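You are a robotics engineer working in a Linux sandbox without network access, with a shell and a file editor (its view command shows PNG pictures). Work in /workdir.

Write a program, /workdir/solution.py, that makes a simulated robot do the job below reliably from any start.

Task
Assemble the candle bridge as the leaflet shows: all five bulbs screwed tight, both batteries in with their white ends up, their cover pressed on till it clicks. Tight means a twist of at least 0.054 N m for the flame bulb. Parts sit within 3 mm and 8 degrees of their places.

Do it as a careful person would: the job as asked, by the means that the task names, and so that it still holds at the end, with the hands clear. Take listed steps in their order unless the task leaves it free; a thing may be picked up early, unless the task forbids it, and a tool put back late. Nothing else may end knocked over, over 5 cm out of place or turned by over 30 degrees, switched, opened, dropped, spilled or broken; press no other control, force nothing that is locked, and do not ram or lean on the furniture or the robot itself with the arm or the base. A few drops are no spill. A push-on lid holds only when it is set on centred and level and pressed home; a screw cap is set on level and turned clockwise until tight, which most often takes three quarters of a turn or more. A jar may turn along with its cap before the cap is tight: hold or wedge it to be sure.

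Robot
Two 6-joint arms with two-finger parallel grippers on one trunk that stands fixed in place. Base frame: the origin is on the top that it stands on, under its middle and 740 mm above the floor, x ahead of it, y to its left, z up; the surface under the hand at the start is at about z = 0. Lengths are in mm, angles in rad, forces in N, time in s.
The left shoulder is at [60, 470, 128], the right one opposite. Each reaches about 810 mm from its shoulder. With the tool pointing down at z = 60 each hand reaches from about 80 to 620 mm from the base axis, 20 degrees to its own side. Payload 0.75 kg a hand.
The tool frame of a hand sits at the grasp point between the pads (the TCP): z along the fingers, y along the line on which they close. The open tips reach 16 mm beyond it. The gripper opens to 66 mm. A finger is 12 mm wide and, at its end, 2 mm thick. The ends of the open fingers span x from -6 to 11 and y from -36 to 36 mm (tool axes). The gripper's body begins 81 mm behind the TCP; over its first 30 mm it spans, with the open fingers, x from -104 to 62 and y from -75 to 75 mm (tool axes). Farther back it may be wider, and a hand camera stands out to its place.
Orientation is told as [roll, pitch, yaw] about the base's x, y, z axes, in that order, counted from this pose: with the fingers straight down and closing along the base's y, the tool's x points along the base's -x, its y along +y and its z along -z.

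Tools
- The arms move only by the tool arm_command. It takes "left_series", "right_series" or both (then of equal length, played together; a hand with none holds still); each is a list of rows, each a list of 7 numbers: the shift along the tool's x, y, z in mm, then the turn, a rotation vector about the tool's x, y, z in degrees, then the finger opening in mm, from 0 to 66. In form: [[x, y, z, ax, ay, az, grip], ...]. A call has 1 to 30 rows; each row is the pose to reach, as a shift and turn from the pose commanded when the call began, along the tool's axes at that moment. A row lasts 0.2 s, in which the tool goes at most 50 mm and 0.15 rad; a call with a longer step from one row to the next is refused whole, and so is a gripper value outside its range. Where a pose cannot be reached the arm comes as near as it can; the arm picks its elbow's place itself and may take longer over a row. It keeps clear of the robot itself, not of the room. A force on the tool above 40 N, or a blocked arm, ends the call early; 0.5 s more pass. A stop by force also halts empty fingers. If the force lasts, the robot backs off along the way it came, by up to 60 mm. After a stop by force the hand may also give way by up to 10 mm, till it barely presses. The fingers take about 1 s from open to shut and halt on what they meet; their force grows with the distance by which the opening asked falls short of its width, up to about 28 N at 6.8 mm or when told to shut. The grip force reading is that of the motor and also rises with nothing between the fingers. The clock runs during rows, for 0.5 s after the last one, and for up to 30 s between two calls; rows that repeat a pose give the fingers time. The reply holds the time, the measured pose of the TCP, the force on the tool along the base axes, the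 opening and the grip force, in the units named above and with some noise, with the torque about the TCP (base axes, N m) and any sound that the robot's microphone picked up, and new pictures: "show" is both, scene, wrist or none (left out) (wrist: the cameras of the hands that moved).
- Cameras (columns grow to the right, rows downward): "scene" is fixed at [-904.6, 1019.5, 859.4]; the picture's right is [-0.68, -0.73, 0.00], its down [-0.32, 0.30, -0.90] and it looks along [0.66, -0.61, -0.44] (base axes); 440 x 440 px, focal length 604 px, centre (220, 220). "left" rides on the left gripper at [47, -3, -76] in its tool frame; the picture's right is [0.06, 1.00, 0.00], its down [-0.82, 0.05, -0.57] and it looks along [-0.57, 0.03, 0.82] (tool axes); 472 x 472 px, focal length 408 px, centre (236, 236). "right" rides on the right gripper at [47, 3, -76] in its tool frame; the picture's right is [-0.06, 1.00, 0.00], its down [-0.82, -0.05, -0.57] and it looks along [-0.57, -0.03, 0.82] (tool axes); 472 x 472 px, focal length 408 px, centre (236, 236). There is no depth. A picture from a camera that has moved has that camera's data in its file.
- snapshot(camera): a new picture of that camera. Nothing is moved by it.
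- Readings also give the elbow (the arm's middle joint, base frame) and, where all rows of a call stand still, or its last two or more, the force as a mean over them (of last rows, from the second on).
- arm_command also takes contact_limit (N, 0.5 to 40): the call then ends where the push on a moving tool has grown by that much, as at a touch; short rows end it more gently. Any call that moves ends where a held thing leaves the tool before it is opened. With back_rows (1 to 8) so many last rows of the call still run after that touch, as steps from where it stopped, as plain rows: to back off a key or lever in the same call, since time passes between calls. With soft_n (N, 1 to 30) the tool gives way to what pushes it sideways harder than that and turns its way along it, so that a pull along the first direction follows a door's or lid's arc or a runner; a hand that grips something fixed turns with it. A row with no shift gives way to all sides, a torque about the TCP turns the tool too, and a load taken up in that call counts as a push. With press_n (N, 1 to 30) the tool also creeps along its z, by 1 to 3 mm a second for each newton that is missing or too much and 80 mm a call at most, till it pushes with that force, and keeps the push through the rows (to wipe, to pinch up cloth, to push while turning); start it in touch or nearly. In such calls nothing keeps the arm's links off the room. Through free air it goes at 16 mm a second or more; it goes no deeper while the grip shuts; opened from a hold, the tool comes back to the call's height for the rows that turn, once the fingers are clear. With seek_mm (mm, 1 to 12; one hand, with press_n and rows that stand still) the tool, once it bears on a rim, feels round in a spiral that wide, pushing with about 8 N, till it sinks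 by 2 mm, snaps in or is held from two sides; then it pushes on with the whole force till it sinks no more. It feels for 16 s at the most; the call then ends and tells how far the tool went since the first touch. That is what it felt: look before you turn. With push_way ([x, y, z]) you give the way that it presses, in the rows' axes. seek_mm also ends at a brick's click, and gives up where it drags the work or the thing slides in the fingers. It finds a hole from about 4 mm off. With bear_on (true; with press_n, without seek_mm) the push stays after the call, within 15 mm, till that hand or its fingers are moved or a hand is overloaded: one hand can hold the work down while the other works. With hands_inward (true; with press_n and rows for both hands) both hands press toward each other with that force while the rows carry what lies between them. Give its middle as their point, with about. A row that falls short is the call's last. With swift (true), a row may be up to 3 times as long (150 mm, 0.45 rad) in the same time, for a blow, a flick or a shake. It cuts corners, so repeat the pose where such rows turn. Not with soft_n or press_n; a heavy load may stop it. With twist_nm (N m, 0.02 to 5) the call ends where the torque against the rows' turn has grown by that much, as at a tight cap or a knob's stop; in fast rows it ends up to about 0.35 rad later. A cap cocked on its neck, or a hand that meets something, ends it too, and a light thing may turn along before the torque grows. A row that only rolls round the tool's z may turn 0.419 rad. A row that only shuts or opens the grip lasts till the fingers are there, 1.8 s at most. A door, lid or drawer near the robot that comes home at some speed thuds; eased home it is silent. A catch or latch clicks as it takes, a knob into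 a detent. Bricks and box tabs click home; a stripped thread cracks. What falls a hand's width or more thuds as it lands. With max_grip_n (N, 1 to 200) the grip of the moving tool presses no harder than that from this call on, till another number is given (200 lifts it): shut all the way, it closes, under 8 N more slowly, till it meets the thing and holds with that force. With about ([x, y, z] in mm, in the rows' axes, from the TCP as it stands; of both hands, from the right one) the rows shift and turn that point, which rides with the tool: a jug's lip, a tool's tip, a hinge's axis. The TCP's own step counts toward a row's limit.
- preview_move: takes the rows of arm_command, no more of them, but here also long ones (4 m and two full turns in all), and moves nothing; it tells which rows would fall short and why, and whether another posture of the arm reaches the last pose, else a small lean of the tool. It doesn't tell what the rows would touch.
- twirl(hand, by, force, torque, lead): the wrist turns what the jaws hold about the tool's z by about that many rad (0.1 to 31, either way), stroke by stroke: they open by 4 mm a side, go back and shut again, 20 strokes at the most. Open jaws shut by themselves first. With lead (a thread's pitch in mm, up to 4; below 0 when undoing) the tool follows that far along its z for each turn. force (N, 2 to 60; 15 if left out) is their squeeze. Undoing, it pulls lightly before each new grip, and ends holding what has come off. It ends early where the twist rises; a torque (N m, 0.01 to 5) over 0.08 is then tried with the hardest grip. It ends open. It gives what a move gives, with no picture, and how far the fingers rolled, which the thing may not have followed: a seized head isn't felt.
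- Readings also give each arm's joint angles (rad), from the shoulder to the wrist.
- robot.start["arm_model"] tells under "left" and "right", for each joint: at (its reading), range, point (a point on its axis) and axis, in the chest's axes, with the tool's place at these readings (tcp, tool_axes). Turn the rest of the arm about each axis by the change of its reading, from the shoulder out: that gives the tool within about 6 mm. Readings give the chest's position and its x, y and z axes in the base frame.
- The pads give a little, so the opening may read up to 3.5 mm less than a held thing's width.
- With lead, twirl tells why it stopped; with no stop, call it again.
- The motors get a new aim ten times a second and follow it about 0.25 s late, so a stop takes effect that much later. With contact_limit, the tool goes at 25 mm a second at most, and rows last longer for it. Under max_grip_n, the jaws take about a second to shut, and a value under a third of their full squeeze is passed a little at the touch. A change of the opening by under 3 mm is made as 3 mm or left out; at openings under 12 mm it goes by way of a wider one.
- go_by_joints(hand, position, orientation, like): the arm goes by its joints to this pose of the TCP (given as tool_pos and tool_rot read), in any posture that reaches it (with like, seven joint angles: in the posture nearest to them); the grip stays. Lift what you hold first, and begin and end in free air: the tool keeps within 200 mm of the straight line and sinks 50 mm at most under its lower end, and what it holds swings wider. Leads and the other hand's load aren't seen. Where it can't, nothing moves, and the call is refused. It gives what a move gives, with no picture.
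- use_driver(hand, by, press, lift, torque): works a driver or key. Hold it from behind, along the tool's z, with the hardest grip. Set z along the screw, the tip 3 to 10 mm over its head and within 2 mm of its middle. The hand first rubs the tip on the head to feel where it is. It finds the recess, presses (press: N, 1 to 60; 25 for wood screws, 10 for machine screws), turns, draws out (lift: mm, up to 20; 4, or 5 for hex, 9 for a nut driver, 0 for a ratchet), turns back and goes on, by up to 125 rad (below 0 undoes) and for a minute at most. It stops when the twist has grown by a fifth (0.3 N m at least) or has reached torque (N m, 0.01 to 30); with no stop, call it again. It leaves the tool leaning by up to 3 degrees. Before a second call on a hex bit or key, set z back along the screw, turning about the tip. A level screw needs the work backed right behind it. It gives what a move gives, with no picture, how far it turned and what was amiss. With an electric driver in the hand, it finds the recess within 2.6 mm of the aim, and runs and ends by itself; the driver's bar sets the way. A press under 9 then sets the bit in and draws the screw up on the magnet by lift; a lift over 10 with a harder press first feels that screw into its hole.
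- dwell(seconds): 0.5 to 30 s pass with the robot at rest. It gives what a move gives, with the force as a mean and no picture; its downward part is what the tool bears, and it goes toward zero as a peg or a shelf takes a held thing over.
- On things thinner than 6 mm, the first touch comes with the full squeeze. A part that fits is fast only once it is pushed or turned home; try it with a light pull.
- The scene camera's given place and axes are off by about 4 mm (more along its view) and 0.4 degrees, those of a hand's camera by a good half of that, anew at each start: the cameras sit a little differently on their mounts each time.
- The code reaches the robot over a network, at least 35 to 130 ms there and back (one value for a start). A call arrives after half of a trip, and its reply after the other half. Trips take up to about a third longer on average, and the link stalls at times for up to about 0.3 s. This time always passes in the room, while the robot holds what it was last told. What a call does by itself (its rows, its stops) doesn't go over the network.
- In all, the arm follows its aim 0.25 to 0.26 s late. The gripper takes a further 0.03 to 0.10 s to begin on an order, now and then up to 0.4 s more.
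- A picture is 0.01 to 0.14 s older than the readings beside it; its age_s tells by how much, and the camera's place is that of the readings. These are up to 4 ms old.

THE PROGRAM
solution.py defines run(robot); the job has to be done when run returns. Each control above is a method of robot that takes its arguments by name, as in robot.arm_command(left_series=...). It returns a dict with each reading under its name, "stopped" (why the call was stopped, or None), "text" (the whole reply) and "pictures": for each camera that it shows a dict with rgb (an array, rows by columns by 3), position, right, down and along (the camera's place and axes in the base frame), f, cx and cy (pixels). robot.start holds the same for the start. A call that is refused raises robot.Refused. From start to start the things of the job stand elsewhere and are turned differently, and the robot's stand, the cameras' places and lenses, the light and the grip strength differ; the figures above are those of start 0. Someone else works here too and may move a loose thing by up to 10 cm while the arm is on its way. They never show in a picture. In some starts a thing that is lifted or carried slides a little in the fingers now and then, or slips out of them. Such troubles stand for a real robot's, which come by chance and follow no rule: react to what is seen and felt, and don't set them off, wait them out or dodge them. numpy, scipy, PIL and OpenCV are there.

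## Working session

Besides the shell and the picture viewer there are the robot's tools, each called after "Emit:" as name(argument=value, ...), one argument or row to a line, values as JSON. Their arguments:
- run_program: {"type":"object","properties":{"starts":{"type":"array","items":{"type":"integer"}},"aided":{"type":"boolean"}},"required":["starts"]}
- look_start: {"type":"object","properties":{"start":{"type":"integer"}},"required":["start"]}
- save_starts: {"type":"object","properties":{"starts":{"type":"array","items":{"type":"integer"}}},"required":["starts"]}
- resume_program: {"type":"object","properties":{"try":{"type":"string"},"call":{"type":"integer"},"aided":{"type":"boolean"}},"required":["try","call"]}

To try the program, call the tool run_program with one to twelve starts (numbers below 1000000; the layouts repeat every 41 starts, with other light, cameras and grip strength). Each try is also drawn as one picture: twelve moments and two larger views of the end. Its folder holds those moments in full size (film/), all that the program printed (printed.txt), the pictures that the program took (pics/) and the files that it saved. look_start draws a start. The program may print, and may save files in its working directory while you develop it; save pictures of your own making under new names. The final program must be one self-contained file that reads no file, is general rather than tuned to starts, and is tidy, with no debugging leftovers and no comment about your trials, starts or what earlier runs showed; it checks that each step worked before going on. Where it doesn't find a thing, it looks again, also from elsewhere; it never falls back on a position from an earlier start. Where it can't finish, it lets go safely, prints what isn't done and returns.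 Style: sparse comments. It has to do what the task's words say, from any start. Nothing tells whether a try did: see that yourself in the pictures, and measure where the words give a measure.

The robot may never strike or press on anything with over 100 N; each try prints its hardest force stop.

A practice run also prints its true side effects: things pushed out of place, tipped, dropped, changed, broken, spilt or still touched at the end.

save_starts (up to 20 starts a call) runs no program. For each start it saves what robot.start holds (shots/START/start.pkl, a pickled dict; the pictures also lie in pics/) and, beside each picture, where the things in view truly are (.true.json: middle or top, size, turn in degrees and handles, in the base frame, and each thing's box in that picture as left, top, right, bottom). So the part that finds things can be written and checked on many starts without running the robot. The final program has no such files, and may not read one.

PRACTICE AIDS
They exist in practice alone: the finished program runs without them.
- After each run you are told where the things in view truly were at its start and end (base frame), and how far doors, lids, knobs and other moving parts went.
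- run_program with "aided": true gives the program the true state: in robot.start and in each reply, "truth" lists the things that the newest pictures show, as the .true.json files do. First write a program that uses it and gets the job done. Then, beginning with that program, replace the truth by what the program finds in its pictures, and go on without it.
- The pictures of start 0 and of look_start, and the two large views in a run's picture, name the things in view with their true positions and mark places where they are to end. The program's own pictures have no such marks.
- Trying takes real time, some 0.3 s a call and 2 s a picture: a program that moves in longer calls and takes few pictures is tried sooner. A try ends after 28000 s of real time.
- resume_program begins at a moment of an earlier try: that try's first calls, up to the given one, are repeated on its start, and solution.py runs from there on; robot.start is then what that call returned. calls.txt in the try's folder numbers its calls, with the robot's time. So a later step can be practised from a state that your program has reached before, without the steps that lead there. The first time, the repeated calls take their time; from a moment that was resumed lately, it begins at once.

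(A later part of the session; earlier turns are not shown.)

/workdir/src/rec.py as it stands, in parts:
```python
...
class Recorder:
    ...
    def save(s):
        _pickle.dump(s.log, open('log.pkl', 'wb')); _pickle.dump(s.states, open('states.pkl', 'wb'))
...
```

View /workdir/check061.png

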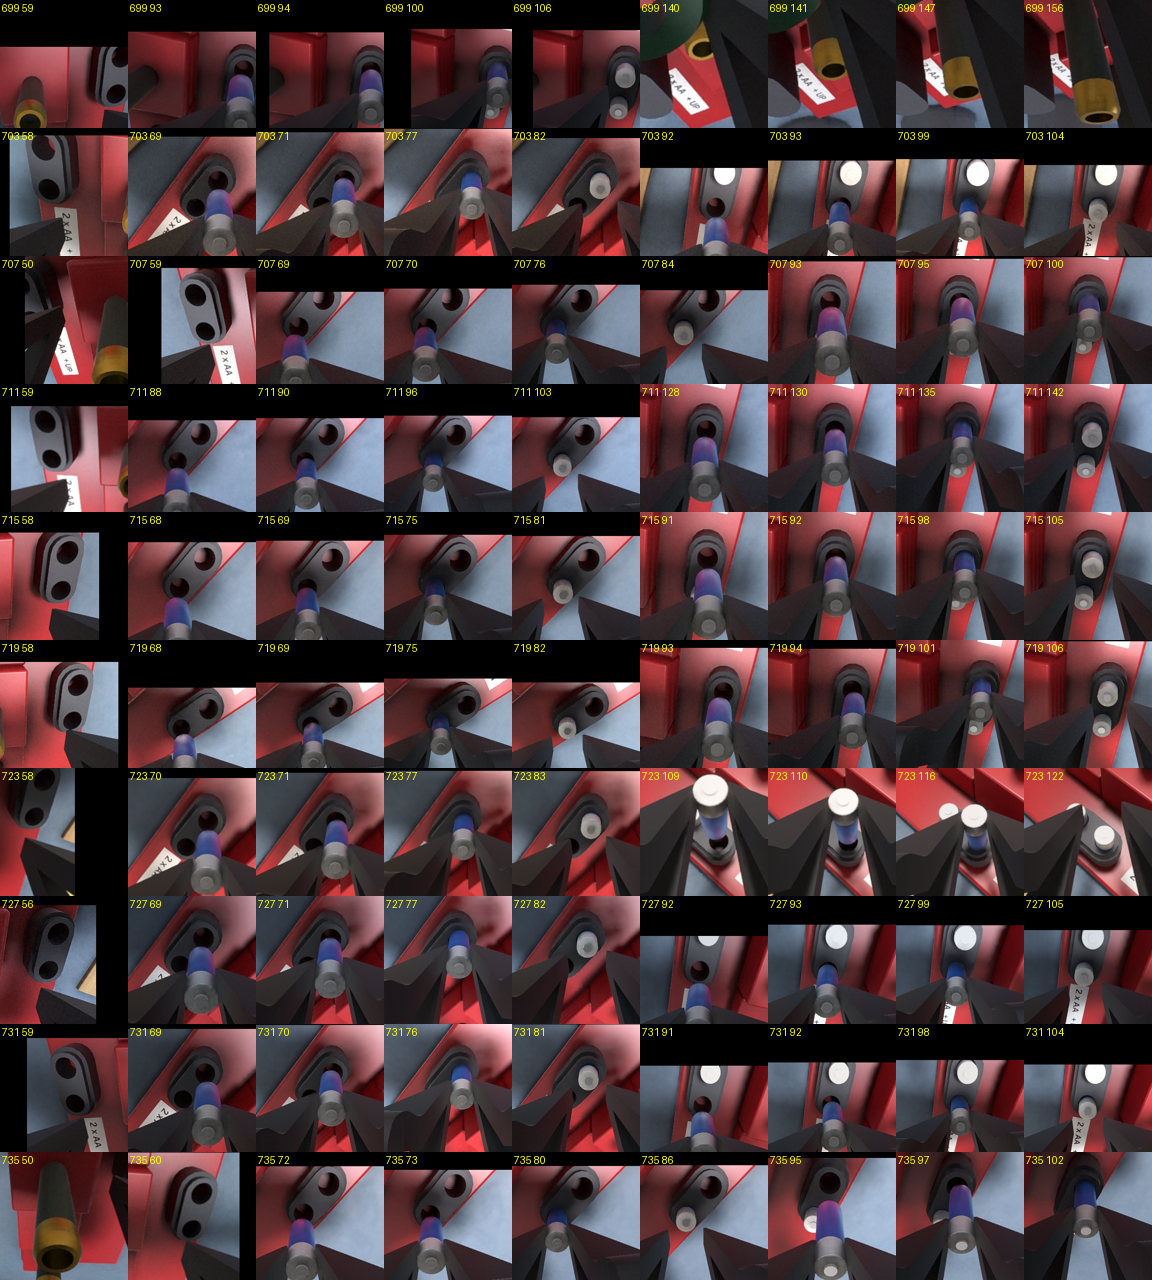

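View /workdir/end061.png

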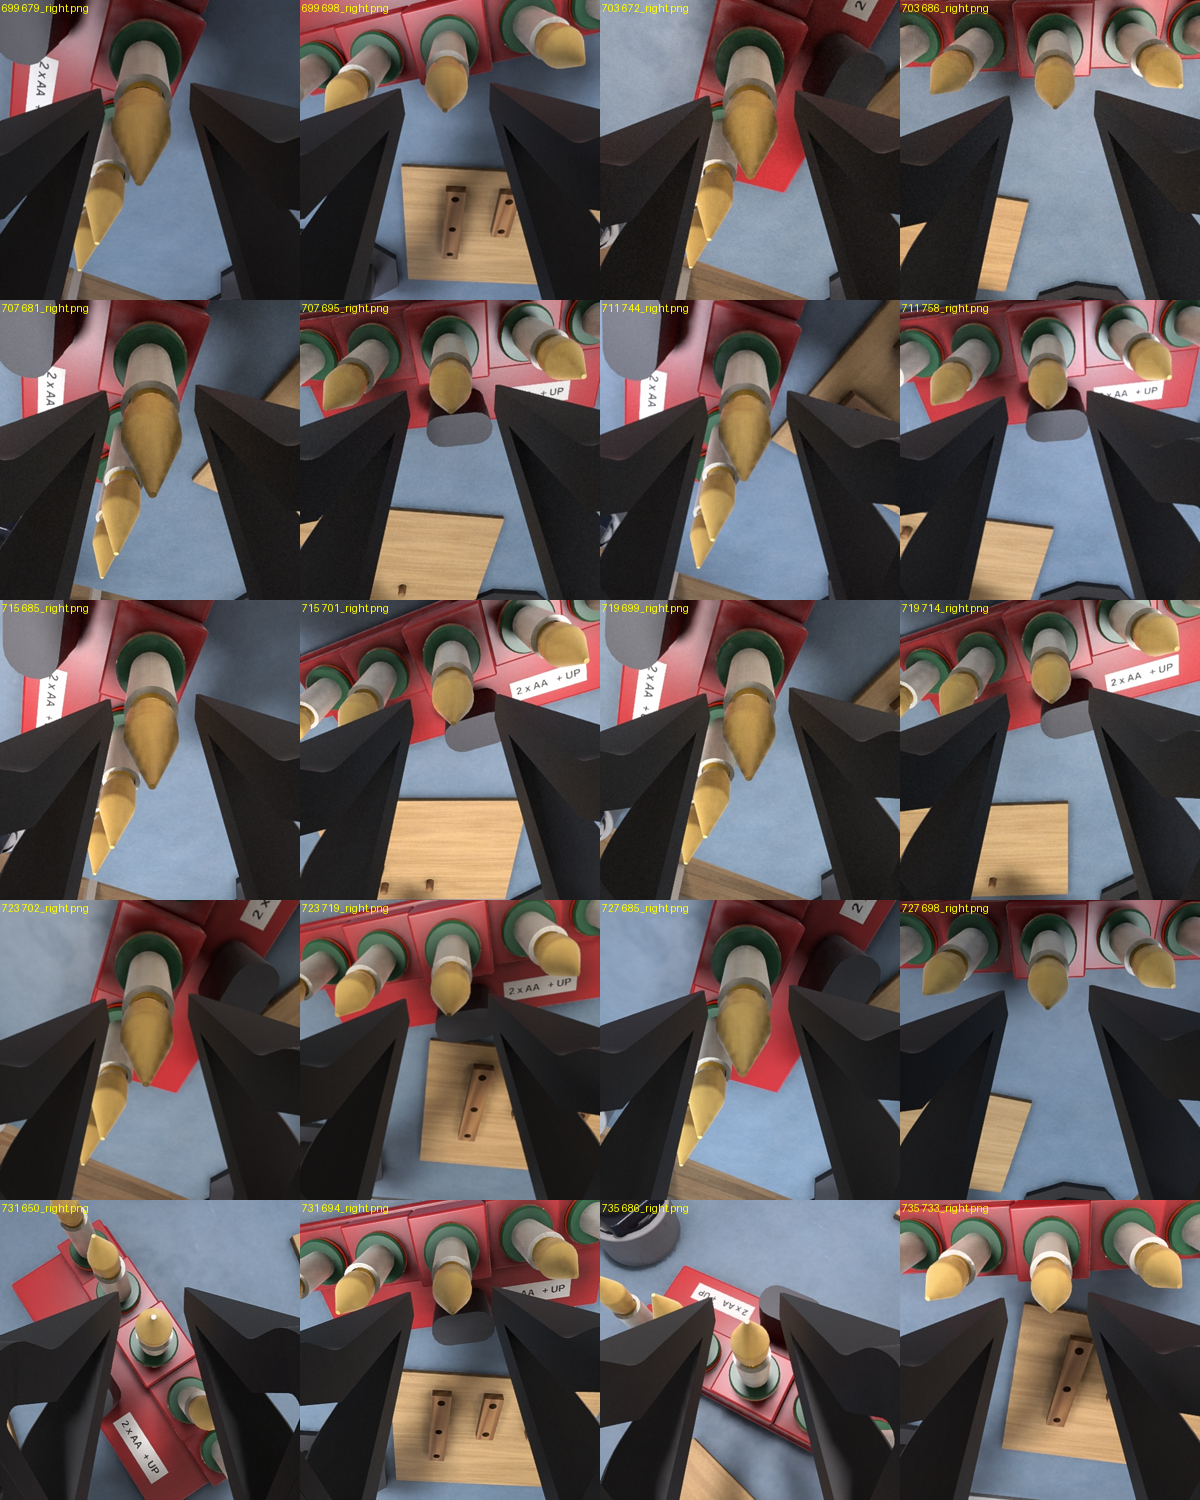

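```bash
cd /workdir && cat runs/060_start726/printed.txt; python3 - <<'EOF'
import glob, os
from PIL import Image, ImageDraw
fs=[f for f in sorted(glob.glob('runs/060_start726/pics/*.png')) if int(os.path.basename(f)[:3])>=60]
S=110; C=12
sh=Image.new('RGB',(S*C,S*((len(fs)+C-1)//C)))
for k,f in enumerate(fs):
    im=Image.open(f).convert('RGB').resize((S,S)); ImageDraw.Draw(im).text((2,2),os.path.basename(f)[:5],fill=(255,255,0))
    sh.paste(im,(k%C*S,k//C*S))
sh.save('sheet726.png'); print(len(fs))
EOF
```

```text
Setback: the part has shifted in the hand.
The candle bridge is assembled.
117
```

View /workdir/sheet726.png

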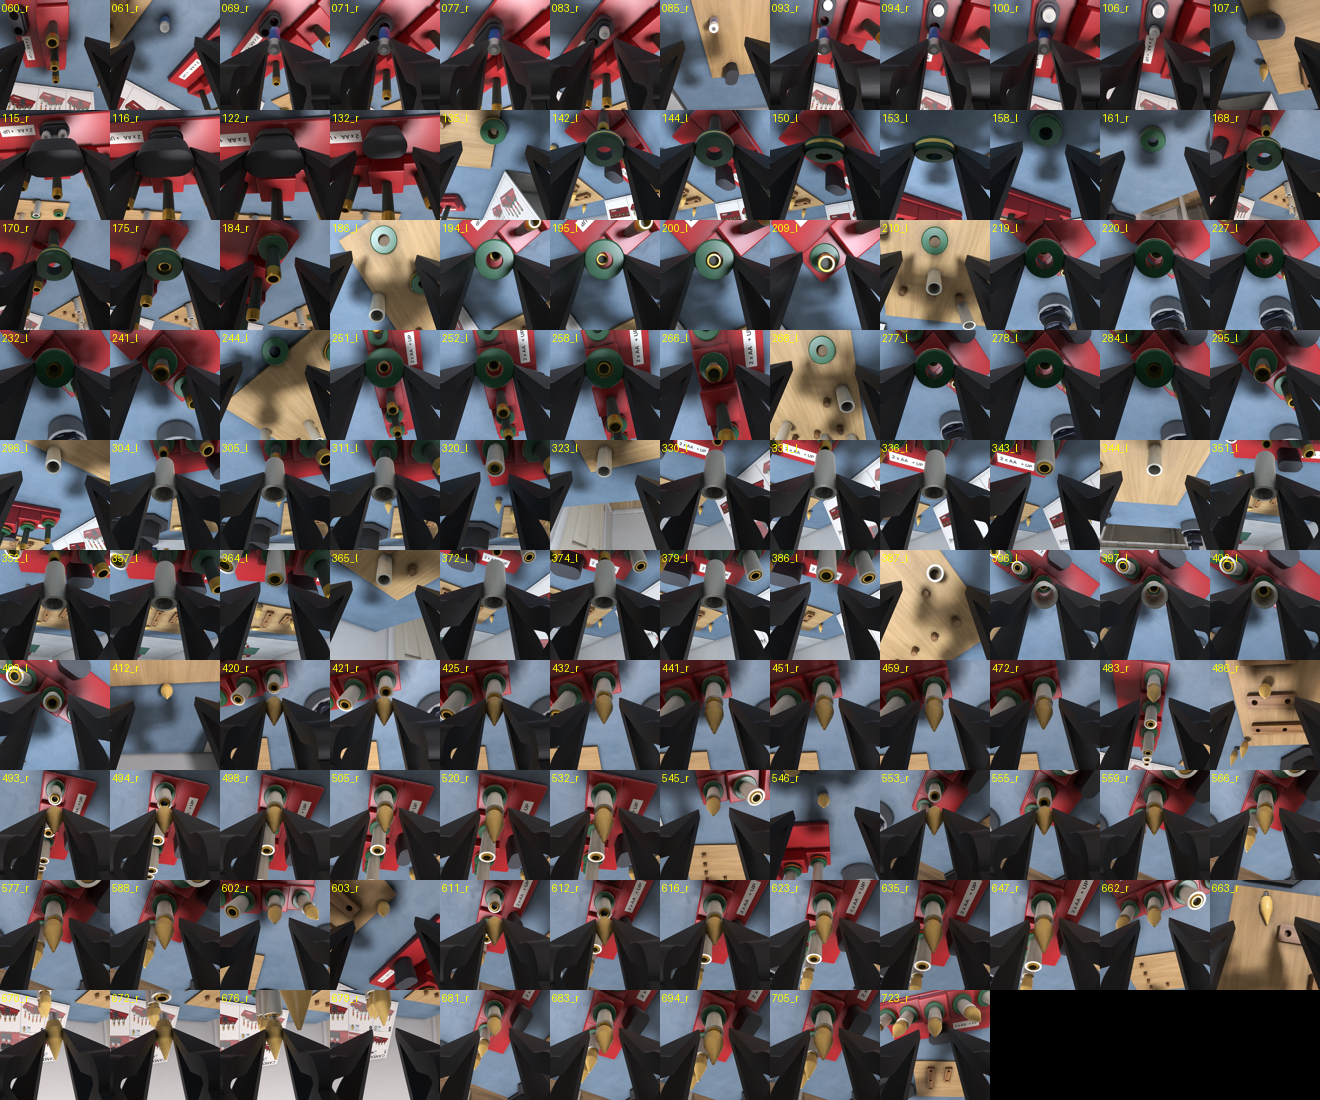

